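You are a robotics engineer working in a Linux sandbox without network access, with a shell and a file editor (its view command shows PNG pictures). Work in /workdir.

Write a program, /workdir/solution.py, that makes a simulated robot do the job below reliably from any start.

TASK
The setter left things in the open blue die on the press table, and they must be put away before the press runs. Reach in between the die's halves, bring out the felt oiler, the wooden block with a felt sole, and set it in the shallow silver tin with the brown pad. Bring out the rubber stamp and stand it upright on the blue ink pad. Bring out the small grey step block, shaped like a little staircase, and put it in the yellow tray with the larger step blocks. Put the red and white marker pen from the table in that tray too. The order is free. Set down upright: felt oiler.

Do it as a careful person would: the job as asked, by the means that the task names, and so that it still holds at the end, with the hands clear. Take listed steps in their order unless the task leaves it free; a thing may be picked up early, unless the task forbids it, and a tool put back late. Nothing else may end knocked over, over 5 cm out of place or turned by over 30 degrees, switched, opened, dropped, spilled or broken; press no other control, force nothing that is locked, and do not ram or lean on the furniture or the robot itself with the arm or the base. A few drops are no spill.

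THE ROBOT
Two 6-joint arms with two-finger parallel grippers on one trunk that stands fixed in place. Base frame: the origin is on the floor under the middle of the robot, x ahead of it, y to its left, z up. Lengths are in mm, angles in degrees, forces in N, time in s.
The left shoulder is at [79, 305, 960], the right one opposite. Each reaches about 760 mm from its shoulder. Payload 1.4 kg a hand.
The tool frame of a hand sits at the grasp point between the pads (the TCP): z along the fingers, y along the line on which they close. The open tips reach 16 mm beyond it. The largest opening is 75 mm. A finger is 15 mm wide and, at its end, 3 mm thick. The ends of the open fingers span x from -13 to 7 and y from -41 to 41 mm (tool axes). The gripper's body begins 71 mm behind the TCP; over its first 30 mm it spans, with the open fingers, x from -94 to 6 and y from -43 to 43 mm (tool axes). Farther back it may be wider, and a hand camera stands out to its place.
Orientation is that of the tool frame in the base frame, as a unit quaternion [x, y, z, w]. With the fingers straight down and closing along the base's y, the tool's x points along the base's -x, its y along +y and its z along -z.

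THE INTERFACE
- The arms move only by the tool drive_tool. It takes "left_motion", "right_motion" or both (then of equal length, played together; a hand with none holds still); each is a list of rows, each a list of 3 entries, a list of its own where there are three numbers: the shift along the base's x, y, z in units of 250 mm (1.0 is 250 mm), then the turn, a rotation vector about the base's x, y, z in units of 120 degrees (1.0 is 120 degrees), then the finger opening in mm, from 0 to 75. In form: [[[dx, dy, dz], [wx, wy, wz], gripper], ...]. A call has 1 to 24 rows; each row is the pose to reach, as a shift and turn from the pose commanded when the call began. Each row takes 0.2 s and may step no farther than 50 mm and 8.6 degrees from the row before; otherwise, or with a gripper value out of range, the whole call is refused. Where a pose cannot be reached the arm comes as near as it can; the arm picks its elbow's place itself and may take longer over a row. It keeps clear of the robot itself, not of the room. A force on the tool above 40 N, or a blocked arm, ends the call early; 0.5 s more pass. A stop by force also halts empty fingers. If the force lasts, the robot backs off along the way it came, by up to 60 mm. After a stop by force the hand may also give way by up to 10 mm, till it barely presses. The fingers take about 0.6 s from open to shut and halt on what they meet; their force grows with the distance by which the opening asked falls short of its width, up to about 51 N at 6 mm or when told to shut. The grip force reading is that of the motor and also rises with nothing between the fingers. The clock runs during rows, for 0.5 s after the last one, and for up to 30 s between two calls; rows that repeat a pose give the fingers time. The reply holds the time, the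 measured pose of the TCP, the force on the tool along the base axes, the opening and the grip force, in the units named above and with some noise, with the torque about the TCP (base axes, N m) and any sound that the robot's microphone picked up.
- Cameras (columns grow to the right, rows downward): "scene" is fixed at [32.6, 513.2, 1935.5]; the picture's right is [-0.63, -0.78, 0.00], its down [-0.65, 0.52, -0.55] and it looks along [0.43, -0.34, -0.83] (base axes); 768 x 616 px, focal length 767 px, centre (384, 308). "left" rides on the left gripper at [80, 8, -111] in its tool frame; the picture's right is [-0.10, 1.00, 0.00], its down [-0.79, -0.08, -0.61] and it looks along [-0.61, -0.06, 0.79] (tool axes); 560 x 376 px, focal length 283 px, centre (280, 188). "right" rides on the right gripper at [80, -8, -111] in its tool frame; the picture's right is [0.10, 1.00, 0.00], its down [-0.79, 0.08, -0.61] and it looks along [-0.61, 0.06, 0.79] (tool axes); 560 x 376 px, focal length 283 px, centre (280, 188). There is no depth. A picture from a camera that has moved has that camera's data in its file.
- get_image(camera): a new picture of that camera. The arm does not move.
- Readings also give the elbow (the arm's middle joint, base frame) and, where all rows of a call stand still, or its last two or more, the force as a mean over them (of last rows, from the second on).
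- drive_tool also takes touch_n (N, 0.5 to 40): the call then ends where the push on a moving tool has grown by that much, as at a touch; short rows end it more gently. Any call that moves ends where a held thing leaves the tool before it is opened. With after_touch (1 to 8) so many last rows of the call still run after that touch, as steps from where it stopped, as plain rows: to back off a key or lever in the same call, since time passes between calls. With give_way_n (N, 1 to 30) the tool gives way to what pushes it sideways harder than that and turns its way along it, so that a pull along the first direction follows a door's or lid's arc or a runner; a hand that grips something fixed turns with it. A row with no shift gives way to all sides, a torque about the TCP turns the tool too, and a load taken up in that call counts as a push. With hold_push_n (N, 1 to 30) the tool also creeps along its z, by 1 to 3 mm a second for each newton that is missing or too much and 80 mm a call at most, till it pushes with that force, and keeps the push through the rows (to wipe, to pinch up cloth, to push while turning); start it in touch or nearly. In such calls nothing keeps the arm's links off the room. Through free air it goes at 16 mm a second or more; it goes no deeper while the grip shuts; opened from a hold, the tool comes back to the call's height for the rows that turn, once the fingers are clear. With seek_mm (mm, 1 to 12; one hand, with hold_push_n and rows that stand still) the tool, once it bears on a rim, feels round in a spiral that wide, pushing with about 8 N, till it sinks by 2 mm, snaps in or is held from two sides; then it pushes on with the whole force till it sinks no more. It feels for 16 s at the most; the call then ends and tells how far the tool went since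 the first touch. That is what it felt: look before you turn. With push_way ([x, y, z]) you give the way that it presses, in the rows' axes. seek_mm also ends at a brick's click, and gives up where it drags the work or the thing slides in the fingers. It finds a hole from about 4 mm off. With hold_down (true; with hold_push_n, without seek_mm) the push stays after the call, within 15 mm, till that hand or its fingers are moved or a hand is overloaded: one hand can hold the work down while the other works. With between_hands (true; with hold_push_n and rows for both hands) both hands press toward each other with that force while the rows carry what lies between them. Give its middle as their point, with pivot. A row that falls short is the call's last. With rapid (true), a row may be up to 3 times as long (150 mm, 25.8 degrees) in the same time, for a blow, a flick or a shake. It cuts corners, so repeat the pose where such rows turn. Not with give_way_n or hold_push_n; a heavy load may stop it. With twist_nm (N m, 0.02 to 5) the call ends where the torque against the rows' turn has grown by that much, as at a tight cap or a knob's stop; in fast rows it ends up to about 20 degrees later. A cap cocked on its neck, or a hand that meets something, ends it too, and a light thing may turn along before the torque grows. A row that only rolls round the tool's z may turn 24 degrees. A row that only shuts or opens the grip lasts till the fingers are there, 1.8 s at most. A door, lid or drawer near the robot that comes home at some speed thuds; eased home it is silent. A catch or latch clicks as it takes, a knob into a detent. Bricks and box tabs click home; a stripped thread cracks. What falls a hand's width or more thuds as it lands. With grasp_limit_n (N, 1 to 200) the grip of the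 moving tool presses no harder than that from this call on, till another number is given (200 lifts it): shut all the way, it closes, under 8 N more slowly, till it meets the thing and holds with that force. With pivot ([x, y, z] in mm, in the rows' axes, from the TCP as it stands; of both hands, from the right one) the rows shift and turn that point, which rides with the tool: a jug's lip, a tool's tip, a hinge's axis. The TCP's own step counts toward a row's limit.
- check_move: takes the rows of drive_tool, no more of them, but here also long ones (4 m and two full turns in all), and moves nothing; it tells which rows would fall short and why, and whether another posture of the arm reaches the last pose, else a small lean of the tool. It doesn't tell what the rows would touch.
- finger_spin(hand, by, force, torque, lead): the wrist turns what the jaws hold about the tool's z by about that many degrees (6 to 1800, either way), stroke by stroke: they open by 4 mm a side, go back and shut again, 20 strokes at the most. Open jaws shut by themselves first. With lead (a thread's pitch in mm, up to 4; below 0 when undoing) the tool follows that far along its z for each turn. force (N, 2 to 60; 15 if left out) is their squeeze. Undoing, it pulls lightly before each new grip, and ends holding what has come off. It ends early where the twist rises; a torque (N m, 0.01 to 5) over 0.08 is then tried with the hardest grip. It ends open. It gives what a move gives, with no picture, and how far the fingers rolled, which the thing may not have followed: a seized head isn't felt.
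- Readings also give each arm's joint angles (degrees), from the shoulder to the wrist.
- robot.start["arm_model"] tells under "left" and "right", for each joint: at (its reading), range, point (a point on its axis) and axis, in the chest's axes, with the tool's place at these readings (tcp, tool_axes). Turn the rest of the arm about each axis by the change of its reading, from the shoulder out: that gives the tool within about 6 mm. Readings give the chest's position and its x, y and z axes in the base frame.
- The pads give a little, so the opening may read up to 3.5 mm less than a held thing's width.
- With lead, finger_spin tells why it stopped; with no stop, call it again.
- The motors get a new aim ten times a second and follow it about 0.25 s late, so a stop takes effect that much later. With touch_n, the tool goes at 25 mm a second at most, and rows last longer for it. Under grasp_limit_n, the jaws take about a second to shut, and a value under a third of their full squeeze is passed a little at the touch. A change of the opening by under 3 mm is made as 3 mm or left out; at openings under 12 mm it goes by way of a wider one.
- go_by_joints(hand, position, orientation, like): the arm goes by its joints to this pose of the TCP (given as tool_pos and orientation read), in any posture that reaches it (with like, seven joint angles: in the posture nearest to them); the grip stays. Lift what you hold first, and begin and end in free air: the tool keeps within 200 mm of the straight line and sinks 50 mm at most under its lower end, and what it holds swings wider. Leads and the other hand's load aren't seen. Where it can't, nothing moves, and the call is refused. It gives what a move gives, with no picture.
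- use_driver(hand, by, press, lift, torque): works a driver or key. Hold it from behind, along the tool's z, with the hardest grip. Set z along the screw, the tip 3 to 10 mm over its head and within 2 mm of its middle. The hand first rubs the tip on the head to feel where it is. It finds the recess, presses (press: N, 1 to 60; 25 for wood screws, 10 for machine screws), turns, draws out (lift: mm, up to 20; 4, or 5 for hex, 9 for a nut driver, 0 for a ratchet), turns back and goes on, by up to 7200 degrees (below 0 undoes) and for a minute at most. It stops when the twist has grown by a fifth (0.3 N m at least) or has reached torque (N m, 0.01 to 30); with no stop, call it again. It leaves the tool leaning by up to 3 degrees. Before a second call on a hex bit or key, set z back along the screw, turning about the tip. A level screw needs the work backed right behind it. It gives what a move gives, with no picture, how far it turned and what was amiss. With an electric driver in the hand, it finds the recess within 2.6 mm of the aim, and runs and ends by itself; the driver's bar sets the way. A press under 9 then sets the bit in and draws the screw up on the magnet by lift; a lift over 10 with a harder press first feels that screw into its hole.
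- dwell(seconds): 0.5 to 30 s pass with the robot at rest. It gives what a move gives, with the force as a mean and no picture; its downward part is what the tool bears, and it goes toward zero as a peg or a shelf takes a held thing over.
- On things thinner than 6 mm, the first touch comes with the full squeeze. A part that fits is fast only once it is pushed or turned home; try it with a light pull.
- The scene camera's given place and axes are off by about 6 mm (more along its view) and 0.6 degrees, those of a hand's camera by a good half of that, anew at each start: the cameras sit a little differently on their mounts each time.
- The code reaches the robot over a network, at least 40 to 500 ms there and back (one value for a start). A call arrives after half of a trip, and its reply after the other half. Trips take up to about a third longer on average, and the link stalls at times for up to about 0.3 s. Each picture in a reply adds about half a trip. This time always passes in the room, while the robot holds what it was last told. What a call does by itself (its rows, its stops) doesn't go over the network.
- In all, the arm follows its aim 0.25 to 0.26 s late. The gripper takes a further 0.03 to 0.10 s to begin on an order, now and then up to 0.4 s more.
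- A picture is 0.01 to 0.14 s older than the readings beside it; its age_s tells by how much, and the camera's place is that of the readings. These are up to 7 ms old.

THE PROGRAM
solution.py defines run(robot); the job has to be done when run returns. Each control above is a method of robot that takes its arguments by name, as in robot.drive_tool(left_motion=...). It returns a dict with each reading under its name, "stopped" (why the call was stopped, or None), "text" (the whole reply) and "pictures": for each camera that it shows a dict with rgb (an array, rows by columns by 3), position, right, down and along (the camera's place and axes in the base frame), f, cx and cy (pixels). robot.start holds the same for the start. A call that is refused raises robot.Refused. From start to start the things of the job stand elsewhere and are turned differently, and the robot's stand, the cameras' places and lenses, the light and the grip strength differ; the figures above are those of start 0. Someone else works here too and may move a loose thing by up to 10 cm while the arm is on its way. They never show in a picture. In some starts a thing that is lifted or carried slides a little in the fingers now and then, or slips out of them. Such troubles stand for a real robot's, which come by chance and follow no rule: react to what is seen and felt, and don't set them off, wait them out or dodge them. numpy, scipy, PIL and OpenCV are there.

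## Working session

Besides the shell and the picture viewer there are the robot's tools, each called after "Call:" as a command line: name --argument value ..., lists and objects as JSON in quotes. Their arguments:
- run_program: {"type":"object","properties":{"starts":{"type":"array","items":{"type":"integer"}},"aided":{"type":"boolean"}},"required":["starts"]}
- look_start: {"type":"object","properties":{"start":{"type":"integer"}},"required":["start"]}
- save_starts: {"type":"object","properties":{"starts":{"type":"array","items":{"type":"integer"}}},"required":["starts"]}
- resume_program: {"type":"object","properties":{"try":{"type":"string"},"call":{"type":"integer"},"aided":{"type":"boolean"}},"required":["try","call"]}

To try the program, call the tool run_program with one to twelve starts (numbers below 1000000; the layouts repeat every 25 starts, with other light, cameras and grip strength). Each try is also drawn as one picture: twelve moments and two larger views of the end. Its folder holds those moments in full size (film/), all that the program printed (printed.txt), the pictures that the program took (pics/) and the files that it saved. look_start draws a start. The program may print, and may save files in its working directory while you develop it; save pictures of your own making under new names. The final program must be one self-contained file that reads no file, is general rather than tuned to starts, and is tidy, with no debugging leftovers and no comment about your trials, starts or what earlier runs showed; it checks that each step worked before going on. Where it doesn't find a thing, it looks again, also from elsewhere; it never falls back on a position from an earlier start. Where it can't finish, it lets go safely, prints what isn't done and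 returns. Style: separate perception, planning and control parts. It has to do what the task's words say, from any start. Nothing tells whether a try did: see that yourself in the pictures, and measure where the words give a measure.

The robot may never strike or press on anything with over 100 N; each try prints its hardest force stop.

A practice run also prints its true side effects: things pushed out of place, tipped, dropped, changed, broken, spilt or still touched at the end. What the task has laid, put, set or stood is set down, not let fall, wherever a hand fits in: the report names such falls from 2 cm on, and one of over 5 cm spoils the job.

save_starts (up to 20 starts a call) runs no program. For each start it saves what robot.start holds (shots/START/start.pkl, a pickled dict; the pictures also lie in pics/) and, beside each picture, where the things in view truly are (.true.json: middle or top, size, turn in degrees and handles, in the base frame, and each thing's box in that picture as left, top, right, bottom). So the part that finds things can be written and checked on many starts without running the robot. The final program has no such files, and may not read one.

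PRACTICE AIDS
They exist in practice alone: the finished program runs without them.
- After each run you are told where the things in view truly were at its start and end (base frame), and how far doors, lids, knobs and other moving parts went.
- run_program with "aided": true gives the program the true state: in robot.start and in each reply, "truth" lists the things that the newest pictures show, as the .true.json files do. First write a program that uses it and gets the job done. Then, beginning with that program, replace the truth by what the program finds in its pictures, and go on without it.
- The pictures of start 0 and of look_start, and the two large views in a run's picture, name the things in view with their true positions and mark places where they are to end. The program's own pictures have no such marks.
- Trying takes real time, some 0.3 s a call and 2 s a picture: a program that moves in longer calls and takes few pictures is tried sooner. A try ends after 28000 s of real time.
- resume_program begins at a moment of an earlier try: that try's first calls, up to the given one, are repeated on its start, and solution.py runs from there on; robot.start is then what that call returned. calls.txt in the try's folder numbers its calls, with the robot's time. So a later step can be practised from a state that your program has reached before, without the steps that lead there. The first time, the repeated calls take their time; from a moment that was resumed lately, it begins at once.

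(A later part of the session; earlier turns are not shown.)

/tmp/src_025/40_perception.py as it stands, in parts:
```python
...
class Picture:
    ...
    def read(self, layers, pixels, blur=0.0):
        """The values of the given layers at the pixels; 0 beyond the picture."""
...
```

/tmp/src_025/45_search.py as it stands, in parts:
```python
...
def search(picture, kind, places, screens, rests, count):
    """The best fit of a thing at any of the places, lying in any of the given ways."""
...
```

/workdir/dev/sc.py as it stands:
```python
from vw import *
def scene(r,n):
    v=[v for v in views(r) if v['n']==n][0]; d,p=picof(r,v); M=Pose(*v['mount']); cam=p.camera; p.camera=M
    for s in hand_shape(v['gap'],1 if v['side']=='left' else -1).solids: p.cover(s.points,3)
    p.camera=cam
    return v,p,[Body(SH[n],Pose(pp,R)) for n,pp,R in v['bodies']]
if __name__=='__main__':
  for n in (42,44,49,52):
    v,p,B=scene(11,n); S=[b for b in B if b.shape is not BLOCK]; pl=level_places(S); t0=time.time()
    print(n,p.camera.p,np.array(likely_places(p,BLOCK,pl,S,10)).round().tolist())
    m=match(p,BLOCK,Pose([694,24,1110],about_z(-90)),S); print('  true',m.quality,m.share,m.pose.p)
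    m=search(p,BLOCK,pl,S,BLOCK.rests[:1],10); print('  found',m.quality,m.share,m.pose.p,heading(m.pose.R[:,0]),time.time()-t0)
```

View /workdir/dev/a.png

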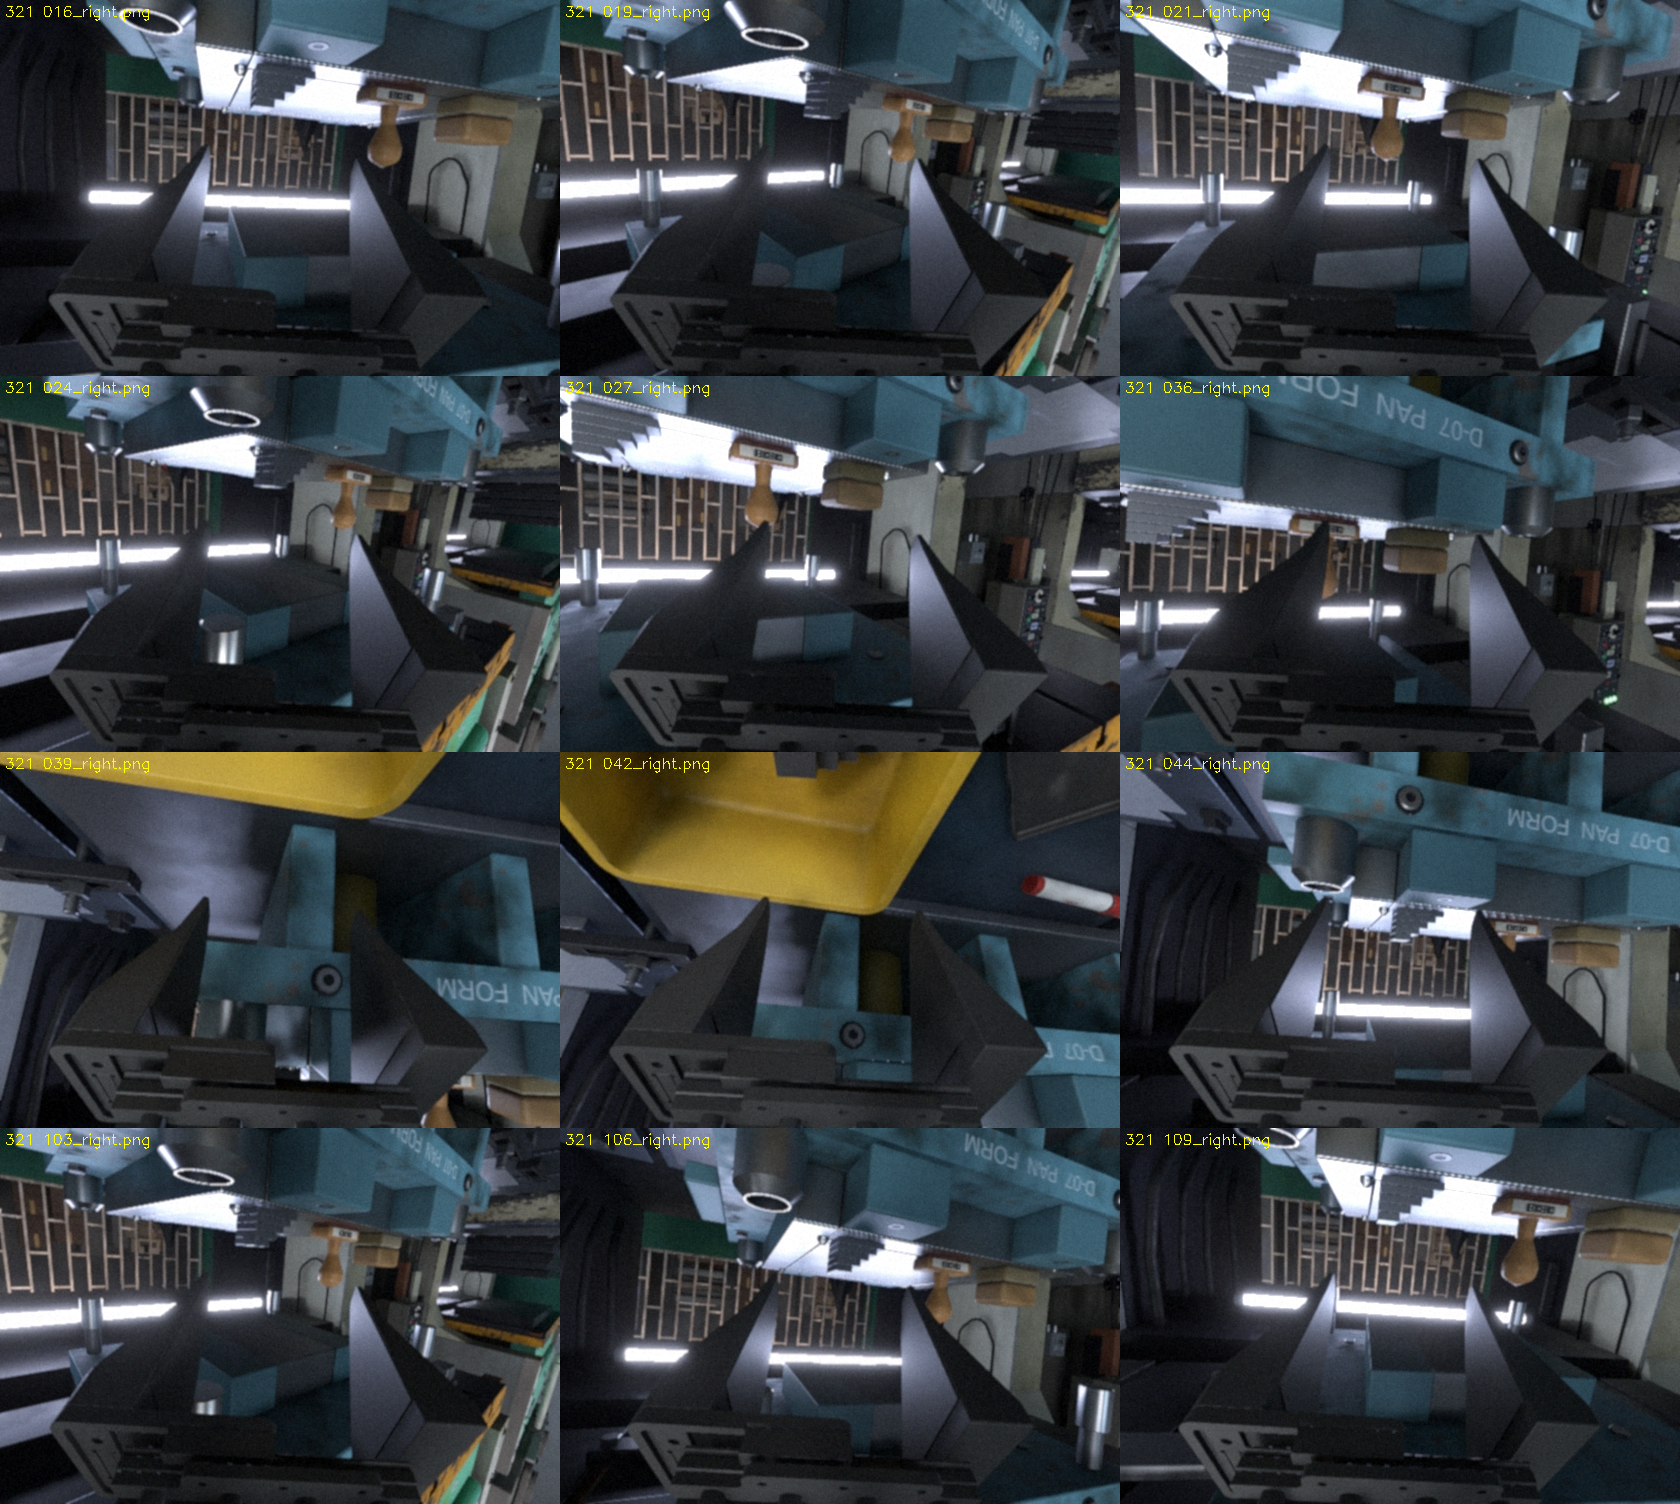

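View /workdir/dev/b.png

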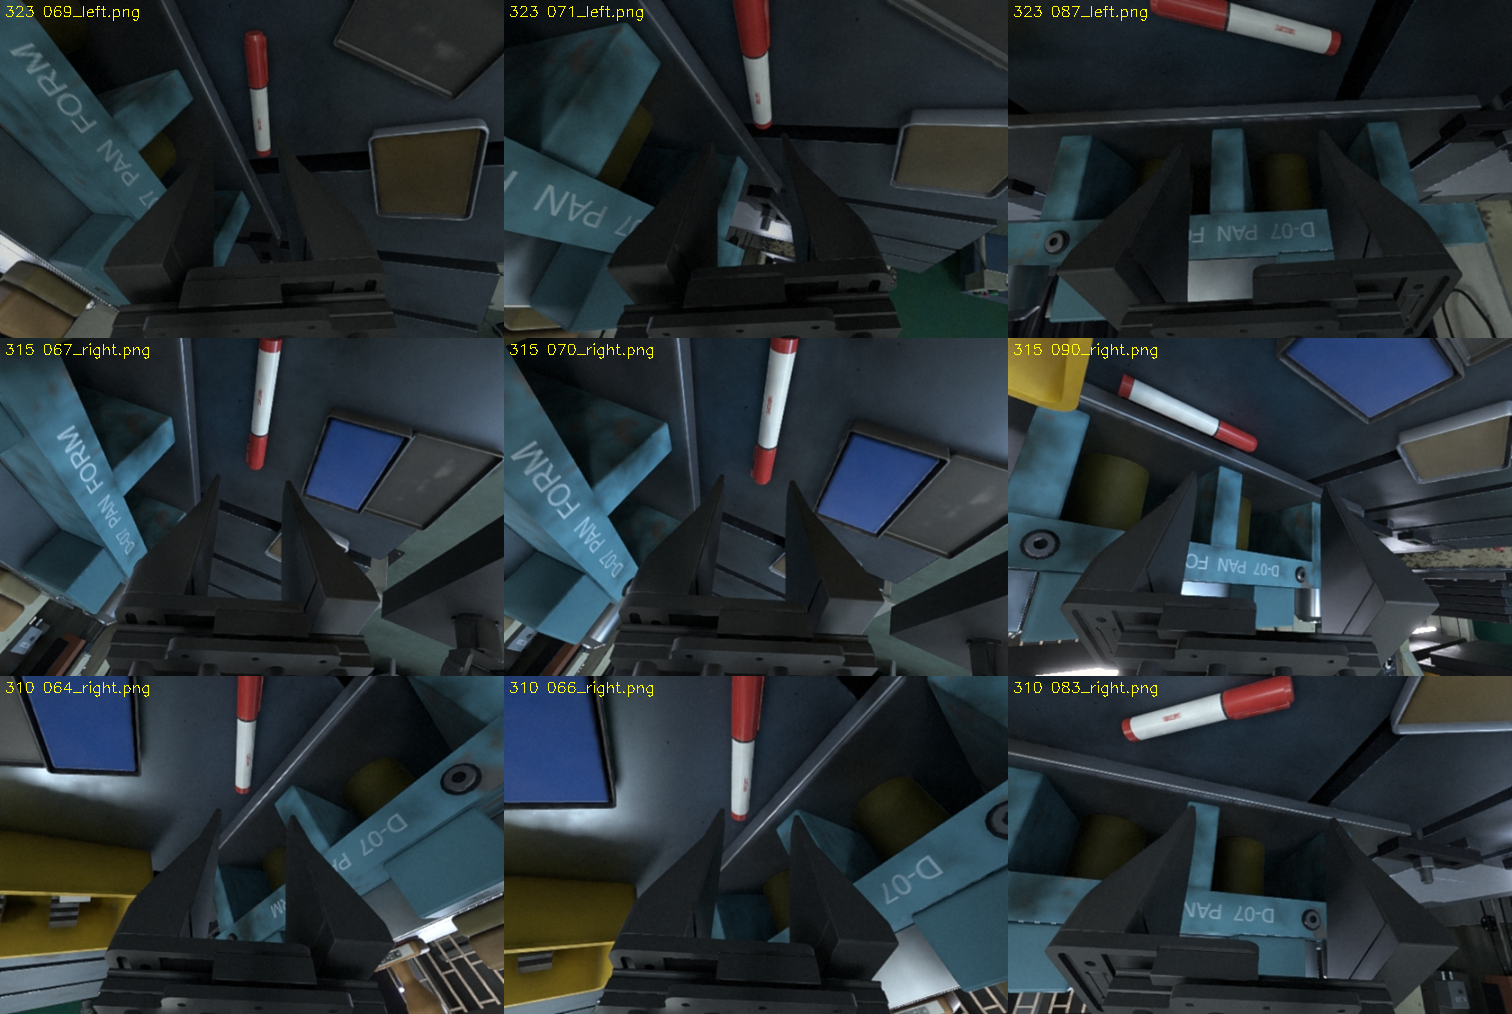

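```bash
cd /workdir; cp solution.py /tmp/solution_final_026.py; md5sum solution.py; grep -n "missed" runs/*/log.txt runs/*/printed.txt | cut -c1-150 | tail -30; n=$(grep -n "missed" runs/025_start302/log.txt | head -1 | cut -d: -f1); sed -n "$((n-32)),$((n+55))p" runs/025_start302/log.txt | cut -c1-210
```

```text
7bc20b3a8acef5b5fea7fd84151f5150  solution.py
runs/015_start18/log.txt:59:[26 70s] SETBACK the fingers missed the marker pen
runs/018_start17/log.txt:294:[125 487s] SETBACK the fingers missed the marker pen
runs/018_start8/log.txt:320:[119 649s] SETBACK the fingers missed the marker pen
runs/019_start113/log.txt:213:[92 249s] SETBACK the fingers missed the felt oiler
runs/020_start116/log.txt:147:[59 197s] SETBACK the fingers missed the marker pen
runs/021_start202/log.txt:154:[71 233s] SETBACK the fingers missed the marker pen
runs/021_start207/log.txt:151:[66 189s] SETBACK the fingers missed the marker pen
runs/022_start226/log.txt:144:[65 181s] SETBACK the fingers missed the marker pen
runs/023_start235/log.txt:161:[68 204s] SETBACK the fingers missed the marker pen
runs/025_start302/log.txt:141:[61 249s] SETBACK the fingers missed the marker pen
runs/015_start18/printed.txt:1:Setback: the fingers missed the marker pen.
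runs/018_start17/printed.txt:6:Setback: the fingers missed the marker pen.
runs/018_start8/printed.txt:8:Setback: the fingers missed the marker pen.
runs/019_start113/printed.txt:3:Setback: the fingers missed the felt oiler.
runs/020_start116/printed.txt:2:Setback: the fingers missed the marker pen.
runs/021_start202/printed.txt:2:Setback: the fingers missed the marker pen.
runs/021_start207/printed.txt:2:Setback: the fingers missed the marker pen.
runs/022_start226/printed.txt:2:Setback: the fingers missed the marker pen.
runs/023_start235/printed.txt:2:Setback: the fingers missed the marker pen.
runs/025_start302/printed.txt:2:Setback: the fingers missed the marker pen.
runs/026_start310/printed.txt:1:Setback: the fingers missed the marker pen.
runs/026_start315/printed.txt:1:Setback: the fingers missed the marker pen.
runs/027_start323/printed.txt:1:Setback: the fingers missed the marker pen.
[48 202s]   see oil tin 0.99 1.0
[48 202s]   see marker pen 0.96 1.0
[48 202s]   see felt oiler 0.86 1.0
[48 202s]   miss rubber stamp 0.0 0.0
[48 202s]   see rubber stamp 0.47 1.0
[48 202s]   see small step block 0.38 0.88
[48 202s] PLAN marker pen 0 right 36.9 [486.7 -96.5 909.2] [ 42.   55.2  42.1  53.4 102.   93.5] [ 27.8  23.5  89.3  44.9  90.1 -64.3]
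[49 225s]     d r 23 [ 494.1 -345.8 1110.6] 34 F [-0.1 -0.9  0.3] gap 37.8 
[50 230s]     d r 23 [ 475.6  101.9 1010.2] 32 F [-4.2 -5.1 -2.3] gap 37.8 
[50 230s]   settled [ 0.8 -0.8 -5.9] [-0.3  0.3  0.2]
[51 230s]   register 0.89 125 [-0.1  0.2  0.2  0.1  0.1 -0.3  0.   0.5  0.1]
[51 230s]   see yellow tray 0.7 0.2
[51 230s]   see ink pad 0.65 0.29
[51 230s]   see marker pen 1.02 1.0
[51 230s]   see small step block 0.44 0.43
[51 230s]   view right True err [-0.2 -0.3  1.  -0.6 -1.6  1.4 -2.1 -2.7  1.5] [('pen', [534.0, 89.0, 910.0])]
[52 234s]     d r 6 [490.2 105.2 968.1] 31 F [-2.  -0.6 -0.2] gap 37.8 
[53 235s]     d r 4 [488.  103.3 960.2] 30 F [2.4 4.5 1.6] gap 37.8 
[54 237s]     d r 4 [489.3 102.9 966.2] 31 F [5.3 4.4 1.1] gap 37.8 
[55 238s]     d r 4 [489.6 104.5 971.5] 32 F [ 9.2 10.5  3.5] gap 37.8 
[55 238s]   settled [-0.2 -1.1 -1.9] [-0.3  0.3 -0. ]
[56 240s]     d r 6 [502.6 108.3 954.9] 33 F [-0.6  0.1  2. ] gap 37.8 
[57 242s]     d r 5 [498.9 106.2 933. ] 31 F [-6.6 -6.1 -1.6] gap 37.8 
[58 243s]     d r 4 [501.2 107.9 938.6] 31 F [-6.  -5.6 -1.2] gap 37.8 
[58 243s]   settled [ 0.3 -0.2 -0.6] [ 0.   0.  -0.2]
[59 245s]     d r 5 [507.6 109.7 928. ] 32 F [-0.4  1.   1.9] gap 37.8 
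[59 245s]   lower 0.8 [-0.4  1.   1.9]
[60 246s]     d r 4 [507.5 109.7 928.2] 33 F [4.  2.5 6.6] gap 37.8 
[60 246s]   lower 1.0 [4.  2.5 6.6]
[60 246s]   grip marker pen tool [507.5 109.7 928.2] true None force [4.  2.5 6.6]
[61 249s]     d r 3 [511.9 114.4 931.1] 34 F [-2.7 -3.4  1.4] gap 0.0 
[61 249s]   gap 0.0 18
[61 249s] SETBACK the fingers missed the marker pen
[62 251s]     d r 3 [509.8 111.  926.4] 33 F [2.4 3.3 2.4] gap 29.9 
[63 253s]     d r 9 [475.5  95.6 968.6] 29 F [ 0.4  0.1 -2.7] gap 29.9 
[64 255s]     d r 3 [475.   95.7 970.9] 30 F [ 2.8  1.9 -0.3] gap 74.9 
[65 259s]     d r 14 [ 465.4  106.9 1037.8] 41 F [-2.2 -3.5 -1.9] gap 74.9 
[66 263s]     d r 14 [ 471.6   42.1 1014.1] 39 F [3.1 2.8 0.3] gap 74.9 
[66 263s]   settled [-1.  -3.5 -5.6] [-0.3 -1.  -0.1]
[67 263s]   register 0.9 273 [ 0.2  0.  -0.1  0.5  0.2  0.6  0.1  1.2  0.9]
[67 263s]   see yellow tray 0.82 0.16
[67 263s]   see ink pad 0.96 0.37
[67 263s]   see oil tin 0.9 0.5
[67 263s]   miss marker pen 0.0 0.0
[67 263s]   see marker pen 0.94 1.0
[67 263s]   see felt oiler 0.4 0.11
[67 263s]   view right True err [-0.1 -0.3  0.9 -0.1 -1.4  2.  -2.  -1.4  2.4] [('pad', [381.0, 107.0, 907.0]), ('tin', [377.0, 272.0, 909.0]), ('pen', [509.0, 163.0, 910.0])]
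[67 263s] PLAN marker pen 0 left 23.2 [474.8 -96.6 906.5] [ 15.9  28.8  84.4  39.7  75.6 -35.9] [ 47.2  41.9  67.6  32.4  86.1 -48. ]
[68 285s]     d r 21 [ 474.3 -383.8 1019.1] 25 F [4.8 0.1 1.6] gap 74.9 
[69 290s]     d r 21 [ 106.1 -550.  1021.5] 6 F [ 0.6 -3.1  2. ] gap 74.9 
[70 295s]     d l 19 [ 303.4  444.8 1038.5] 11 F [-3.3 -1.1 -3. ] gap 38.2 
[71 299s]     d l 19 [ 480.6  190.4 1040.7] 23 F [ 0.1  0.2 -0.1] gap 38.2 
[71 299s]   settled [ 1.1 -3.  -3.6] [-0.   0.2 -0.9]
[72 299s]   register 0.73 273 [-0.6  0.6 -0.3 -0.6 -0.6 -0.2 -2.  -1.  -0.5]
[72 299s]   see yellow tray 1.04 0.56
[72 299s]   see ink pad 0.97 0.54
[72 299s]   see marker pen 1.02 0.83
[72 299s]   see felt oiler 0.06 0.04
[72 299s]   see small step block 0.36 0.37
[72 299s]   view left True err [-0.7 -0.2 -0.2  1.8 -0.  -2.4  1.2 -0.8  1.7] [('tray', [404.0, -101.0, 938.0]), ('pad', [378.0, 100.0, 907.0]), ('pen', [508.0, 163.0, 910.0])]
[73 304s]     d l 5 [492.6 174.9 992.2] 29 F [ 9.9 -2.1  3.1] gap 38.2 
[73 304s]   settled [-1.2  1.8  5.9] [-0.6 -0.7  0.7]
[74 304s]   register 0.63 115 [ 0.  -0.   0.3 -0.2 -0.   0.  -0.1 -0.2  0.1]
[74 304s]   see yellow tray 1.03 0.47
[74 304s]   see ink pad 0.93 0.47
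[74 304s]   see marker pen 1.03 0.81
[74 304s]   view left True err [-0.7 -0.3  0.3  1.4 -0.1 -2.5  0.8 -0.9  2. ] [('tray', [404.0, -103.0, 938.0]), ('pad', [379.0, 99.0, 907.0]), ('pen', [508.0, 163.0, 910.0])]
[75 307s]     d l 6 [501.5 168.3 974.9] 31 F [0.6 0.2 2.6] gap 38.2 
[76 309s]     d l 4 [499.9 167.  961.6] 31 F [ 0.5 -0.1  1.8] gap 38.2 
[76 309s]   settled [1.2 0.4 1.6] [ 0.4  0.1 -0.3]
[77 311s]     d l 6 [509.7 157.1 930.5] 30 F [0.2 0.6 1. ] gap 38.2 
[77 311s]   settled [0.3 1.5 0.8] [ 0.1 -0.2  0. ]
[78 312s]     d l 5 [513.  156.8 920.5] 30 F [1.2 1.2 5.8] gap 38.2 
[78 312s]   lower 0.1 [1.2 1.2 5.8]
[79 314s]     d l 4 [512.6 156.1 920.3] 31 F [3.5 0.7 9.5] gap 38.2 
[79 314s]   lower -0.1 [3.5 0.7 9.5]
[79 314s]   grip marker pen tool [512.6 156.1 920.3] true None force [3.5 0.7 9.5]
[80 316s]     d l 3 [510.1 154.1 919.3] 31 F [-0.6  0.5  8.2] gap 15.5 
[80 316s]   gap 15.5 18
[81 318s]     d l 6 [510.3 154.4 924.1] 31 F [-6.2  2.6 -0.9] gap 15.5 
[82 320s]     d l 5 [510.7 154.7 929.7] 30 F [-4.5  0.7 -2.2] gap 15.5 
[83 321s]     d l 5 [511.1 154.  938.3] 30 F [-3.6  2.2 -2.4] gap 15.5 
[84 324s]     d l 8 [489.5 174.8 989.4] 29 F [-0.2  0.  -2.2] gap 15.5 
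[84 324s]   settled [-1.2  1.   7.4] [-0.9 -1.2 -0. ]
[84 324s]   placing 21 16.3 [ 474.6 -101.1  906.5] 0 [ 47.2  42.6  66.7  32.4  86.2 -46.9]
[85 336s]     d l 21 [ 468.2 -104.9 1021.5] 40 F [-4.8  5.  -2.8] gap 15.5 
[85 336s]   settled [-0.6 -4.8 -9.8] [1.3 0.  0.3]
[86 336s]   grip 0.88 0.95 [ 3.8 -0.6  2.2] [ 0.1 -0.4  0.1]
```

```bash
cd /workdir; for r in 027_start323 026_start315 026_start310; do echo $r; awk '$1>=55 && $1<=100' runs/$r/calls.txt | tr '\n' ';'; echo; done; cat dev/mk.sh; ls dev
```

```text
027_start323
55 166.2 s get_image;56 169.6 s drive_tool;57 169.7 s get_image;58 172.3 s drive_tool;59 173.8 s drive_tool;60 175.2 s drive_tool;61 177.0 s drive_tool;62 178.4 s drive_tool;63 180.2 s drive_tool;64 181.6 s drive_tool;65 184.2 s drive_tool;66 185.6 s drive_tool;67 188.0 s drive_tool;68 189.4 s drive_tool;69 194.3 s drive_tool;70 194.4 s get_image;71 206.2 s drive_tool;72 206.2 s get_image;73 209.0 s drive_tool;74 209.1 s get_image;75 211.8 s drive_tool;76 213.7 s drive_tool;77 215.1 s drive_tool;78 216.5 s drive_tool;79 217.9 s drive_tool;80 219.3 s drive_tool;81 221.1 s drive_tool;82 222.5 s drive_tool;83 224.7 s drive_tool;84 226.5 s drive_tool;85 228.1 s drive_tool;86 230.3 s drive_tool;87 239.2 s drive_tool;88 244.0 s drive_tool;89 248.8 s drive_tool;90 250.4 s drive_tool;91 251.8 s drive_tool;92 251.9 s get_image;93 260.2 s drive_tool;94 262.2 s drive_tool;95 265.4 s drive_tool;96 266.8 s drive_tool;97 268.0 s drive_tool;98 269.5 s drive_tool;99 272.3 s drive_tool;100 273.9 s drive_tool;
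026_start315
55 207.0 s drive_tool;56 208.6 s drive_tool;57 210.2 s drive_tool;58 211.8 s drive_tool;59 213.4 s drive_tool;60 215.1 s drive_tool;61 216.7 s drive_tool;62 218.7 s drive_tool;63 220.5 s drive_tool;64 222.5 s drive_tool;65 224.1 s drive_tool;66 226.7 s drive_tool;67 228.3 s drive_tool;68 230.9 s drive_tool;69 233.1 s drive_tool;70 238.1 s drive_tool;71 238.4 s get_image;72 253.2 s drive_tool;73 253.5 s get_image;74 257.2 s drive_tool;75 257.5 s get_image;76 260.9 s drive_tool;77 262.9 s drive_tool;78 264.8 s drive_tool;79 266.5 s drive_tool;80 268.7 s drive_tool;81 270.7 s drive_tool;82 272.5 s drive_tool;83 274.9 s drive_tool;84 276.6 s drive_tool;85 285.8 s drive_tool;86 286.1 s get_image;87 293.0 s drive_tool;88 295.3 s drive_tool;89 298.6 s drive_tool;90 300.2 s drive_tool;91 301.8 s drive_tool;92 303.2 s drive_tool;93 304.8 s drive_tool;94 307.9 s drive_tool;95 309.4 s drive_tool;96 309.8 s get_image;97 317.3 s drive_tool;98 322.7 s drive_tool;99 323.0 s get_image;100 333.1 s drive_tool;
026_start310
55 192.4 s drive_tool;56 193.9 s drive_tool;57 195.7 s drive_tool;58 197.2 s drive_tool;59 199.0 s drive_tool;60 200.4 s drive_tool;61 202.7 s drive_tool;62 204.5 s drive_tool;63 207.0 s drive_tool;64 208.4 s drive_tool;65 213.8 s drive_tool;66 213.9 s get_image;67 226.5 s drive_tool;68 226.6 s get_image;69 230.0 s drive_tool;70 230.1 s get_image;71 233.1 s drive_tool;72 234.5 s drive_tool;73 235.9 s drive_tool;74 237.4 s drive_tool;75 239.3 s drive_tool;76 240.7 s drive_tool;77 242.6 s drive_tool;78 244.0 s drive_tool;79 246.1 s drive_tool;80 247.9 s drive_tool;81 249.6 s drive_tool;82 251.2 s drive_tool;83 253.5 s drive_tool;84 263.7 s drive_tool;85 263.8 s get_image;86 274.1 s drive_tool;87 275.5 s drive_tool;88 277.4 s drive_tool;89 280.5 s drive_tool;90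 282.0 s drive_tool;91 283.4 s drive_tool;92 284.7 s drive_tool;93 286.1 s drive_tool;94 289.0 s drive_tool;95 290.4 s drive_tool;96 290.5 s get_image;97 296.5 s drive_tool;98 296.6 s get_image;99 305.6 s drive_tool;100 310.1 s drive_tool;
#!/bin/bash
cd /workdir; cat src/[0-9]*.py dev/debug.py > solution.py; python -c "import ast;ast.parse(open('solution.py').read())"
D.json
P.pkl
a.png
b.png
b2.py
b3.py
b4.py
ba.py
bb.py
bench.py
bundle.py
bz.py
cal.py
calib.py
cams.pkl
cd_.py
ctl.py
debug.py
dr.py
dr2.py
dr3.py
dr4.py
dr5.py
drop.py
drop2.py
e1.py
e2.py
e3.py
e4.py
e5.py
e6.py
ed.py
ed2.py
fing.py
g1.py
g2.py
hue.py
kin.py
lg.sh
lib.py
mc.py
mc2.py
mem.py
mem2.py
mk.sh
mont.py
o1.txt
o2.txt
ov.py
rp.py
s1.py
s2.py
sc.py
sheet.py
slides.py
st.py
strip.py
t.py
t1.txt
t2.txt
tp.py
tri.py
ts.py
tw.py
up.py
util.py
vw.py
zoom.py
```

```bash
cd /workdir; cat > dev/pm.py <<'E'
import glob,re,numpy as np
for f in sorted(glob.glob('/workdir/runs/02[0-5]_start*/log.txt')+glob.glob('/workdir/runs/019_start*/log.txt')):
    L=open(f).read().split('\n'); pen=None
    for i,l in enumerate(L):
        m=re.search(r"\('pen', \[([^\]]*)\]",l)
        if m: pen=m.group(1)
        if 'PLAN marker pen' in l: plan=l
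        if 'grip marker pen tool' in l:
            gap=[x for x in L[i+1:i+4] if re.search(r'\]\s+gap [\d.]+ 18',x)]
            low=[x.split('lower')[1].split('[')[0] for x in L[i-8:i] if ' lower ' in x]
            after=None
            if any('missed' in x for x in L[i:i+5]):
                after=next((re.search(r"\('pen', \[([^\]]*)\]",x).group(1) for x in L[i:] if "('pen'" in x),None)
            print(f.split('/')[-2],plan.split('PLAN marker pen')[1].split('[')[0],'pen',pen,'tool',l.split('tool')[1].split('true')[0],'low',low,gap[0].split('gap')[1] if gap else None,'MISS->'+after if after else '')
E
python dev/pm.py
```

```text
019_start105  0 left 24.4  pen 569.0, 463.0, 910.0 tool  [562.8 469.2 924.6]  low [' -0.6 ', ' -0.4 ']  15.5 18 
019_start109  0 right 26.4  pen 562.0, -231.0, 910.0 tool  [ 556.6 -228.4  920.7]  low [' -2.9 ', ' -3.0 ']  15.6 18 
019_start110  0 right 27.0  pen 556.0, -170.0, 910.0 tool  [ 557.8 -176.5  922.8]  low [' -0.4 ', ' -0.8 ']  15.6 18 
019_start112  0 left 33.9  pen 513.0, 145.0, 910.0 tool  [507.9 138.  918.7]  low [' -3.5 ', ' -3.5 ']  15.9 18 
019_start113  0 right 29.5  pen 585.0, -186.0, 910.0 tool  [ 577.3 -186.   925. ]  low [' -0.9 ', ' -1.1 ']  15.7 18 
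019_start114  0 left 31.1  pen 547.0, 201.0, 910.0 tool  [542.4 193.3 923. ]  low [' 8.8 ', ' -2.2 ', ' -2.1 ']  15.6 18 
020_start116  0 left 29.0  pen 527.0, 154.0, 910.0 tool  [526.5 144.4 924.8]  low [' 2.4 ', ' 1.2 ']  0.0 18 MISS->524.0, 72.0, 910.0
020_start116  0 right 44.3  pen 525.0, 72.0, 910.0 tool  [501.9  44.8 922. ]  low [' 2.7 ', ' -0.7 ', ' -1.7 ']  17.9 18 
020_start119  0 left 26.3  pen 522.0, 166.0, 910.0 tool  [515.6 176.  921.8]  low [' -2.1 ', ' -3.3 ']  15.5 18 
020_start122  0 right 27.0  pen 544.0, 59.0, 910.0 tool  [539.7  49.1 925.4]  low [' 2.3 ', ' -0.4 ', ' -0.9 ']  15.8 18 
020_start123  0 left 28.8  pen 576.0, 331.0, 910.0 tool  [573.3 339.8 922.3]  low [' -1.9 ', ' -2.8 ']  15.7 18 
020_start124  0 left 33.1  pen 522.0, 121.0, 910.0 tool  [524.4 111.8 924.2]  low [' 2.2 ', ' 2.0 ']  15.6 18 
020_start130  0 left 31.0  pen 573.0, 437.0, 910.0 tool  [567.8 426.2 922.4]  low [' -3.4 ', ' -4.0 ']  15.9 18 
020_start134  0 right 26.6  pen 562.0, -226.0, 910.0 tool  [ 556.9 -223.2  924.4]  low [' -0.0 ', ' -0.8 ']  15.6 18 
020_start138  0 right 29.5  pen 601.0, -174.0, 910.0 tool  [ 598.4 -180.8  922.7]  low [' -1.8 ', ' -2.2 ']  15.6 18 
021_start200  0 left 32.5  pen 584.0, 413.0, 910.0 tool  [576.5 419.5 923.1]  low [' -1.6 ', ' -2.0 ']  15.7 18 
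021_start201  0 left 28.7  pen 596.0, 252.0, 910.0 tool  [586.2 258.7 924.4]  low [' -1.7 ', ' -1.9 ']  15.6 18 
021_start202  0 left 32.2  pen 537.0, 99.0, 910.0 tool  [542.4  91.2 919.3]  low [' -0.3 ', ' -2.6 ', ' -2.5 ']  0.0 18 MISS->519.0, 121.0, 910.0
021_start202  0 left 30.4  pen 495.0, 154.0, 910.0 tool  [496.7 147.2 919.3]  low [' -1.3 ', ' -2.5 ']  15.5 18 
021_start207  0 right 28.6  pen 579.0, -235.0, 910.0 tool  [ 577.8 -244.9  925.2]  low [' 0.6 ', ' 0.0 ']  0.0 18 MISS->585.0, -202.0, 910.0
021_start208  0 right 28.0  pen 540.0, -162.0, 910.0 tool  [ 540.  -165.8  922.5]  low [' -1.0 ', ' -1.3 ']  15.8 18 
021_start210  0 right 26.8  pen 586.0, -165.0, 910.0 tool  [ 587.4 -170.5  922. ]  low [' -1.2 ', ' -1.5 ']  15.6 18 
021_start215  0 right 30.1  pen 506.0, -4.0, 910.0 tool  [496.2 -22.7 924.3]  low [' -1.0 ', ' -1.9 ']  15.7 18 
022_start225  0 left 29.9  pen 584.0, 403.0, 910.0 tool  [576.5 410.5 922.9]  low [' -1.1 ', ' -2.2 ']  15.7 18 
022_start226  0 left 31.6  pen 601.0, 257.0, 910.0 tool  [602.  250.1 922.8]  low [' -0.9 ', ' -0.7 ']  0.0 18 MISS->567.0, 207.0, 910.0
022_start226  0 left 25.6  pen 567.0, 208.0, 910.0 tool  [563.5 231.8 922.8]  low [' 1.2 ', ' -1.0 ', ' -0.8 ']  15.7 18 
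022_start227  0 right 35.6  pen 530.0, 84.0, 910.0 tool  [534.7  64.7 927.6]  low [' 0.1 ', ' 0.7 ']  15.7 18 
022_start228  0 left 38.1  pen 528.0, 193.0, 910.0 tool  [521.1 182.3 921.6]  low [' -1.6 ', ' -1.7 ']  15.9 18 
022_start229  0 right 34.6  pen 552.0, -198.0, 910.0 tool  [ 547.1 -202.8  924. ]  low [' 0.3 ', ' -0.9 ']  15.6 18 
022_start232  0 right 29.5  pen 580.0, -230.0, 910.0 tool  [ 581.5 -239.1  922.8]  low [' 0.1 ', ' -0.9 ']  15.6 18 
022_start233  0 right 32.3  pen 543.0, -153.0, 910.0 tool  [ 537.1 -158.5  923.6]  low [' -1.8 ', ' -1.5 ']  15.6 18 
022_start237  0 left 37.9  pen 501.0, 147.0, 910.0 tool  [498.5 140.5 918.9]  low [' -3.7 ', ' -3.3 ']  15.7 18 
023_start235  0 right 29.3  pen 576.0, -181.0, 910.0 tool  [ 578.  -187.   923.1]  low [' -0.4 ', ' -0.5 ']  0.0 18 MISS->528.0, -243.0, 910.0
023_start235  0 right 28.4  pen 526.0, -241.0, 910.0 tool  [ 527.7 -251.3  924.3]  low [' 1.4 ', ' 0.6 ']  15.6 18 
023_start236  0 right 30.0  pen 489.0, 88.0, 910.0 tool  [483.8  81.4 924.6]  low [' 2.9 ', ' -2.1 ', ' -1.8 ']  15.6 18 
023_start239  0 left 31.0  pen 540.0, 194.0, 910.0 tool  [533.6 202.6 923.6]  low [' -1.2 ', ' -1.5 ']  15.8 18 
023_start240  0 right 31.0  pen 510.0, -8.0, 910.0 tool  [502.6 -26.6 923.3]  low [' -2.4 ', ' -2.8 ']  15.7 18 
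023_start242  0 left 41.5  pen 535.0, 234.0, 910.0 tool  [515.6 214.7 922.5]  low [' -1.2 ', ' -0.8 ']  17.8 18 
023_start243  0 right 30.1  pen 509.0, 99.0, 910.0 tool  [496.3  93.3 926.7]  low [' 0.8 ', ' 0.6 ']  15.7 18 
023_start245  0 left 33.2  pen 566.0, 402.0, 910.0 tool  [560.7 377.9 924.3]  low [' -0.2 ', ' -0.8 ']  17.2 18 
023_start246  0 right 25.6  pen 526.0, -6.0, 910.0 tool  [519.8 -12.5 925.2]  low [' 0.1 ', ' 0.1 ']  15.7 18 
025_start300  0 left 32.0  pen 573.0, 404.0, 910.0 tool  [567.4 411.2 923.8]  low [' -0.7 ', ' -1.4 ']  15.6 18 
025_start301  0 left 26.3  pen 599.0, 250.0, 910.0 tool  [592.3 255.7 924. ]  low [' -1.3 ', ' -1.1 ']  15.6 18 
025_start302  0 right 36.9  pen 534.0, 89.0, 910.0 tool  [507.5 109.7 928.2]  low [' 0.8 ', ' 1.0 ']  0.0 18 MISS->509.0, 163.0, 910.0
025_start302  0 left 23.2  pen 508.0, 163.0, 910.0 tool  [512.6 156.1 920.3]  low [' 0.1 ', ' -0.1 ']  15.5 18 
025_start303  0 left 30.7  pen 493.0, 184.0, 910.0 tool  [484.  177.3 922.4]  low [' -2.9 ', ' -2.7 ']  15.5 18 
025_start304  0 right 34.1  pen 538.0, -202.0, 910.0 tool  [ 536.4 -207.7  924.8]  low [' -0.2 ', ' -0.3 ']  15.8 18 
025_start305  0 left 32.5  pen 568.0, 453.0, 910.0 tool  [565.6 440.9 915.3]  low [' 3.0 ', ' -1.2 ', ' -9.8 ']  15.9 18 
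025_start307  0 right 28.1  pen 572.0, -234.0, 910.0 tool  [ 571.2 -241.3  922.4]  low [' -0.6 ', ' -1.2 ']  15.7 18 
```

```bash
cd /workdir/dev; cat vw.py; echo ------; cat rp.py; echo -----; cat debug.py; echo ----; cat lib.py | head -60; cat /workdir/runs/027_start321/pics/016_right.json | head -c 1200
```

```text
# usage: vw.py run n1,n2,.. [cols] [scale] [overlay]
from lib import *
from PIL import Image
SH={k.name:k for k in (*LOOSE,LARGE_BLOCK,PRESS)}
def rundir(r):
    a,_,b=str(r).partition(':'); return glob.glob(f'/workdir/runs/{int(a):03d}_start{b}*')[0]
def views(r): return pickle.load(open(rundir(r)+('/replay.pkl' if os.environ.get('RP') else '/views.pkl'),'rb'))
def handfiles(r): return sorted(f for f in glob.glob(rundir(r)+'/pics/*.png') if not os.path.basename(f).startswith('000'))
def picof(r,v):
    calls=[l for l in open(rundir(r)+'/calls.txt')]
    k=sum('get_image' in l for l in calls if l.split()[0].rstrip(':.').isdigit() and int(l.split()[0].rstrip(':.'))<=v['n'])
    f=handfiles(r)[k-1]; assert v['side'] in f,(f,v['side'])
    d=loadpic(f); p=Picture(d); p.camera=Pose(*v['camera']); return d,p
def draw(r,v,k=1.0,ov=1):
    d,p=picof(r,v); a=((d['rgb']/255.)**.75*255).astype(np.uint8); a=cv2.resize(a,None,fx=k,fy=k,interpolation=cv2.INTER_CUBIC)
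    B=[Body(SH[n],Pose(pp,R)) for n,pp,R in v['bodies']]
    if v['held']: B.append(Body(SH[v['held'][0]],p.camera@Pose(*v['mount']).inverse()@Pose(*v['held'][1:])))
    for b in B if ov else []:
        o=Outline.of_shape(p,b.shape,Guess(b.pose),[c for c in B if c is not b],most=400)
        if len(o):
            c=(0,255,0) if b.shape.name in v['seen'] else (255,0,255) if v['held'] and b is B[-1] else (255,160,0)
            for u in o.drawn(p)[1]: cv2.circle(a,tuple(((u+.5)*k).astype(int)),0 if k<1.3 else 1,c,-1)
    a=np.ascontiguousarray(a[::-1,::-1]); cv2.putText(a,str(v['n']),(5,18),0,.6,(255,255,0)); return a
if __name__=='__main__':
    r=sys.argv[1]; V={v['n']:v for v in views(r)}; ns=eval('['+sys.argv[2]+']'); cols=int(sys.argv[3]) if len(sys.argv)>3 else 2
    k=float(sys.argv[4]) if len(sys.argv)>4 else 1.; ov=int(sys.argv[5]) if len(sys.argv)>5 else 1
    ims=[draw(r,V[n],k,ov) for n in ns]; ims+=[0*ims[0]]*(-len(ims)%cols)
    save(np.vstack([np.hstack(ims[i:i+cols]) for i in range(0,len(ims),cols)]),'/workdir/dev/a.png')
------
# replay the hand views of a run through the present perception
from st import *
TN={"yellow tray":"parts tray","oil tin":"oil pad tin"}
import lib
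class Rob:
    def get_image(s,camera): return dict(pictures={camera:s.d})
def replay(r,show=True):
    V=views(r); room,arms,pl=state(r,V[0]['n']); rob=Rob(); eyes=Eyes(rob,arms); eyes.room=room; out=[]; G=lib.__dict__; msgs=[]
    G['log']=lambda *a: msgs.append(' '.join(map(str,a))); G['trace']=lambda p,rm,a,reg,seen: msgs.append(('reg',reg,p))
    for a in arms: a.error=np.zeros(9)
    st=V[0]['truth']['rubber stamp'][0]; off=room.press.pose.p-(st-(90,0,249)); prev=V[0]; NV=[]
    for v in V:
        a=arms[v['side']=='right']; rob.d,_=picof(r,v); a.mount=Pose(*v['mount']); a.gap=v['gap']
        a.stated_mount=Pose([80,8*a.mirror,-111],a.mount.R)
        a.stated_mount=stated(r,a); a.note_camera(Picture(rob.d).camera)
        rec={SH[k]:Pose(p,Rm) for k,p,Rm in v['bodies'] if SH[k] in LOOSE}
        a.held=v['held'] and Body(SH[v['held'][0]],Pose(*v['held'][1:]))
        for k in LOOSE:
            t=v['truth'].get(TN.get(k.name,k.name))
            if k not in rec or (a.held and a.held.shape is k): room.things.pop(k,None)
            elif k in room.things and t is not None and np.linalg.norm(room.things[k].middle-t[0]-off)>40 or k not in room.things and k.name not in v['seen']: room.put(k,rec[k])
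        room.blocks=[Body(LARGE_BLOCK,Pose(p,Rm)) for k,p,Rm in v['bodies'] if k==LARGE_BLOCK.name]
        wanted=[SH[k] for k in v['seen'] if SH[k] in CARRIED][-1:] if not a.held else []
        near=rec[wanted[0]].p if wanted else None
        eyes._find_blocks=lambda *a: None
        msgs.clear(); seen=eyes.look_from_hand(a,wanted,Lead(room.places_for(wanted[0],near,200)) if wanted else None); reg=[m for m in msgs if m[0]=='reg'][0]; p=reg[2]
        es=[]
        for k in seen:
            t=v['truth'].get(TN.get(k.name,k.name))
            if t is not None:
                e=room.things[k].middle-t[0]-off; ya=wrapped(heading(room.things[k].pose.R[:,0])-t[1],180)
                es.append(f"{k.name.split()[-1]} {seen[k].quality:.2f}/{seen[k].share:.1f} {e[0]:.0f},{e[1]:.0f},{ya:.0f}°")
                if k in wanted: out.append((r,v['n'],k.name,*e[:2],ya))
        for k in wanted:
            if k not in seen: es.append('MISSED '+k.name); out.append((r,v['n'],k.name,np.nan,np.nan,np.nan))
        if show: print(v['n'],v['side'][0],[m.split()[1] for m in msgs if type(m) is str and 'register' in m],[m[7:] for m in msgs if type(m) is str and ('grip' in m or 'miss' in m)],' | '.join(es),flush=True)
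        NV.append(dict(v,camera=(np.array(p.camera.p),np.array(p.camera.R)),seen=[k.name for k in seen],held=a.held and (a.held.shape.name,np.array(a.held.pose.p),np.array(a.held.pose.R)),bodies=[(b.shape.name,np.array(b.pose.p),np.array(b.pose.R)) for b in room.bodies()]))
    pickle.dump(NV,open(rundir(r)+'/replay.pkl','wb'))
    return out
_st={}
def stated(r,a):
    if (r,a.side) not in _st:
        s=int(rundir(r).split('start')[-1]); d=load(s if os.path.exists(f'/workdir/shots/{s}') else s%25); b=Arm(R(d),a.side)
        _st[r,a.side]=b.pose.inverse()@Picture(d['pictures'][a.side]).camera
    return _st[r,a.side]
if __name__=='__main__':
    O=[o for r in sys.argv[1].split(',') for o in replay(r,len(sys.argv)<3)]
    for k in CARRIED:
        e=np.abs(np.array([o[3:] for o in O if o[2]==k.name]).reshape(-1,3))
        if len(e): print(k.name,len(e),'missed',np.isnan(e[:,0]).sum(),'median',np.nanmedian(e,0),'p90',np.nanpercentile(e,90,0),'max',np.nanmax(e,0))
-----

import pickle, time, traceback
np.set_printoptions(precision=1, suppress=True, linewidth=200)
_S = dict(t=0, truth={}, n=0, views=[], c0=time.process_time())
_NAMES = {"yellow tray": "parts tray", "oil tin": "oil pad tin"}
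_LIMIT = 2700
_LOG = open("log.txt", "w")
def log(*a):
    print(f"[{_S['n']} {_S['t']:.0f}s]", *a, file=_LOG, flush=True)
    if str(a[0]).startswith(("RESULT", "cpu")): print(*a)
def record(arm, reply, rows):
    _S["t"] = reply["time_s"]
    extra = ""
    if arm.held and _true(arm.held.shape):
        c = _true(arm.held.shape); extra = f"held {arm.pose.inward(c[0]) - arm.held.middle} z {c[0][2]} {c[1:]}"
    log("    d", arm.side[0], rows, arm.pose.p, round(np.degrees(np.arccos(-arm.pose.R[2, 2]))), "F", arm.force, "gap", arm.gap, extra)
    if reply["stopped"] or reply.get("sound") or "out of reach" in reply["text"]:
        log("  !", reply["stopped"], reply.get("sound"), [l for l in reply["text"].split("\n") if "reach" in l])
def _true(kind):
    return _S["truth"].get(_NAMES.get(kind.name, kind.name))
def note(what, arm, kind, tool):
    log(" ", what, kind.name, "tool", arm.pose.p, "true", _true(kind), "force", arm.force)
def trace(picture, room, arm, registered, seen):
    log("  view", arm.side, registered, "err", arm.error, [(k.name.split()[-1], (room.things[k].middle - _true(k)[0]).round().tolist() if _true(k) else room.things[k].middle.round().tolist()) for k in seen])
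    _S["views"].append(dict(n=_S["n"], side=arm.side, camera=(np.array(picture.camera.p), np.array(picture.camera.R)), gap=arm.gap,
        mount=(np.array(arm.mount.p), np.array(arm.mount.R)), truth=dict(_S["truth"]), seen=[k.name for k in seen],
        held=arm.held and (arm.held.shape.name, np.array(arm.held.pose.p), np.array(arm.held.pose.R)),
        bodies=[(b.shape.name, np.array(b.pose.p), np.array(b.pose.R)) for b in room.bodies()]))
class _Spy:
    def __init__(s, r): s.r = r; s.start = r.start; s.Refused = r.Refused
    def __getattr__(s, name):
        def call(**kw):
            reply = getattr(s.r, name)(**kw); _S["n"] += 1
            for t in reply.get("truth") or []:
                if "centre" in t: _S["truth"][t["name"]] = (np.array(t["centre"]), t.get("yaw"), t.get("tilt"))
            return reply
        return call
_run = run
class _Late(BaseException): pass
def _alarm(*a): raise _Late()
def run(robot):
    import os, signal, threading
    w = threading.Timer(_LIMIT + 60, os._exit, [3]); w.daemon = True; w.start()
    try: signal.signal(signal.SIGALRM, _alarm); signal.alarm(_LIMIT)
    except Exception as e: print("no alarm", e)
    t0 = time.time()
    try: _run(_Spy(robot))
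    except (Exception, _Late): print(traceback.format_exc()[-1500:])
    signal.alarm(0); w.cancel()
    log("cpu", time.process_time() - _S["c0"], "real", time.time() - t0, "MB", __import__("resource").getrusage(0).ru_maxrss // 1024)
    pickle.dump(_S["views"], open("views.pkl", "wb"))
----
import glob as _g
for _f in sorted(_g.glob(__import__('os').environ.get('SRC','/workdir/src')+'/[0-9]*.py')): exec(compile(open(_f).read(),_f,'exec'))
import sys,time,pickle,json,glob,os
from util import load,truth,starts,loadpic,crop,save
np.set_printoptions(precision=1,suppress=True,linewidth=200,legacy='1.25')
def log(*a): print(*a)
{"position": [436.0, -235.6, 1175.9], "right": [-0.2277, 0.9707, -0.0766], "down": [-0.1439, 0.0442, 0.9886], "along": [0.963, 0.2361, 0.1297], "f": 283.2, "cx": 280.0, "cy": 188.0, "age_s": 0.025}
```

Call:
save_starts --starts '[321]'

```text
shots/321: start.pkl, pics/000_scene.true.json, pics/000_right.true.json, pics/000_left.true.json
```

```bash
cd /workdir/dev; cat util.py | head -40; cat st.py; cat tp.py | head -50
```

```text
import json,glob,pickle,numpy as np,cv2
from PIL import Image
def load(s): return pickle.load(open(f'/workdir/shots/{s}/start.pkl','rb'))
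def truth(s): return json.load(open(f'/workdir/shots/{s}/pics/000_scene.true.json'))['things']
def starts(): return sorted(int(p.split('/')[-1]) for p in glob.glob('/workdir/shots/*'))
def proj(p,X):
    X=np.asarray(X,float)-p['position']
    z=X@np.array(p['along'])
    return np.stack([p['cx']+p['f']*(X@np.array(p['right']))/z,p['cy']+p['f']*(X@np.array(p['down']))/z],-1)
def ray(p,u,v):
    d=np.array(p['along'])+(u-p['cx'])/p['f']*np.array(p['right'])+(v-p['cy'])/p['f']*np.array(p['down'])
    return d/np.linalg.norm(d)
def onz(p,u,v,z):
    d=ray(p,u,v); return np.array(p['position'])+d*(z-p['position'][2])/d[2]
def loadpic(path):
    p=json.load(open(path.replace('.png','.json')))
    p={k:(np.array(v) if isinstance(v,list) else v) for k,v in p.items()}
    p['rgb']=np.array(Image.open(path).convert('RGB')); return p
def crop(rgb,x0,y0,x1,y1,k,gam=1.0,grid=0):
    c=rgb[y0:y1,x0:x1].astype(np.float32)/255
    c=(c**gam*255).astype(np.uint8)
    c=cv2.resize(c,None,fx=k,fy=k,interpolation=cv2.INTER_CUBIC)
    if grid:
        for x in range((x0//grid+1)*grid,x1,grid):
            cv2.line(c,(int((x-x0)*k),0),(int((x-x0)*k),8),(255,255,0)); cv2.putText(c,str(x),(int((x-x0)*k),20),0,.4,(255,255,0))
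        for y in range((y0//grid+1)*grid,y1,grid):
            cv2.line(c,(0,int((y-y0)*k)),(8,int((y-y0)*k)),(255,255,0)); cv2.putText(c,str(y),(10,int((y-y0)*k)),0,.4,(255,255,0))
    return c
def save(a,n): Image.fromarray(a).save(n)
# planner state from a recorded view
from sc import *
import re
class R:
    def __init__(s,d): s.start=d
def errors(r):
    E={}
    for l in open(rundir(r)+'/log.txt'):
        m=re.match(r'\[(\d+) \d+s\]\s+view (\w+) \w+ err \[([^]]*)\]',l)
        if m: E[int(m[1])]=(m[2],np.array(m[3].split(),float))
    return E
def state(r,n):
    s=int(rundir(r).split('start')[-1]); d=load(s if os.path.exists(f'/workdir/shots/{s}') else s%25); arms=[Arm(R(d),h) for h in('left','right')]
    V=views(r); v=[v for v in V if v['n']==n][0]; B=[Body(SH[k],Pose(p,Rm)) for k,p,Rm in v['bodies']]
    room=Room(B[0])
    for b in B[1:]:
        if b.shape is LARGE_BLOCK: room.blocks.append(b)
        else: room.things[b.shape]=b
    for a in arms:
        a.mount=Pose([80,8*a.mirror,-111],np.array([[-.098*a.mirror,-.787,-.609],[.995,-.078*a.mirror,-.06*a.mirror],[0,-.612,.791]]))
        for k,(side,e) in errors(r).items():
            if k<=n and side==a.side: a.error=e
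        if a.side==v['side']:
            a.mount=Pose(*v['mount']); a.reading=a.joints_for(Pose(*v['camera'])@a.mount.inverse())-a.error[:6]; a.gap=v['gap']
            if v['held']: a.held=Body(SH[v['held'][0]],Pose(*v['held'][1:]))
    return room,arms,Planner(room,arms)
def lean(T): return np.degrees(np.arccos(-T.R[...,2,2])).round()
from ts import *
class R:
    def __init__(s,d): s.start=d
def setup(s):
    d=load(s); arms=[Arm(R(d),h) for h in('left','right')]; T=truth(s)
    st=[t for t in T if t['name']=='rubber stamp'][0]['centre']
    room=Room(Body(PRESS,Pose([st[0]-90,st[1],900])))
    for t in T:
        if 'centre' not in t: continue
        if t['name'] in KINDS: room.things[KINDS[t['name']]]=Body(KINDS[t['name']],tpose(t))
        if t['name']=='large step block': room.blocks.append(Body(LARGE_BLOCK,tpose(t)))
    for k,dy,dx in((OILER,100,-3),(BLOCK,-110,0)): room.things[k]=Body(k,Pose([st[0]+dx,st[1]+dy,1110],about_z(-90)))
    for a in arms: a.mount=Pose([80,8*a.mirror,-111],np.array([[-.098*a.mirror,-.787,-.609],[.995,-.078*a.mirror,-.06*a.mirror],[0,-.612,.791]]))
    return room,arms,Planner(room,arms)
def lean(T): return round(np.degrees(np.arccos(-T.R[2,2])))
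if __name__=='__main__':
  for s in eval(sys.argv[1]):
    room,arms,pl=setup(s); print('start',s,room.press.pose.p,len(room.blocks))
    for k in CARRIED:
        if k not in room.things or HOMES[k] not in room.things: print('  ',k.name,'unknown'); continue
        for step in range(3):
            t0=time.time(); g=pl.goals(k,HOMES[k]); th=room.things[k]
            for stops in range(2):
                for tier,gg in enumerate(g):
                    m=pl.first_move(th,k.grips[0],[gg],stops)
                    if m: break
                if m: break
            if not m: print('  ',k.name,'NONE',[len(x.poses) for x in g],[bool(pl.picks(a,th,k.grips[0],5)) for a in arms],f'{time.time()-t0:.0f}s'); break
            a,b=th.pose@m.grip.pose,m.place@m.grip.pose
            print('  ',k.name.split()[-1],stops,'tier',tier,m.arm.side,f'{m.cost:.0f}','lean',lean(a),lean(b),'to',m.place.p.round(),m.arm.joints_for(a).round()[2:],m.arm.joints_for(b).round()[2:],f'{time.time()-t0:.0f}s',flush=True)
            room.things[k]=Body(k,m.place)
            if not stops: break
```

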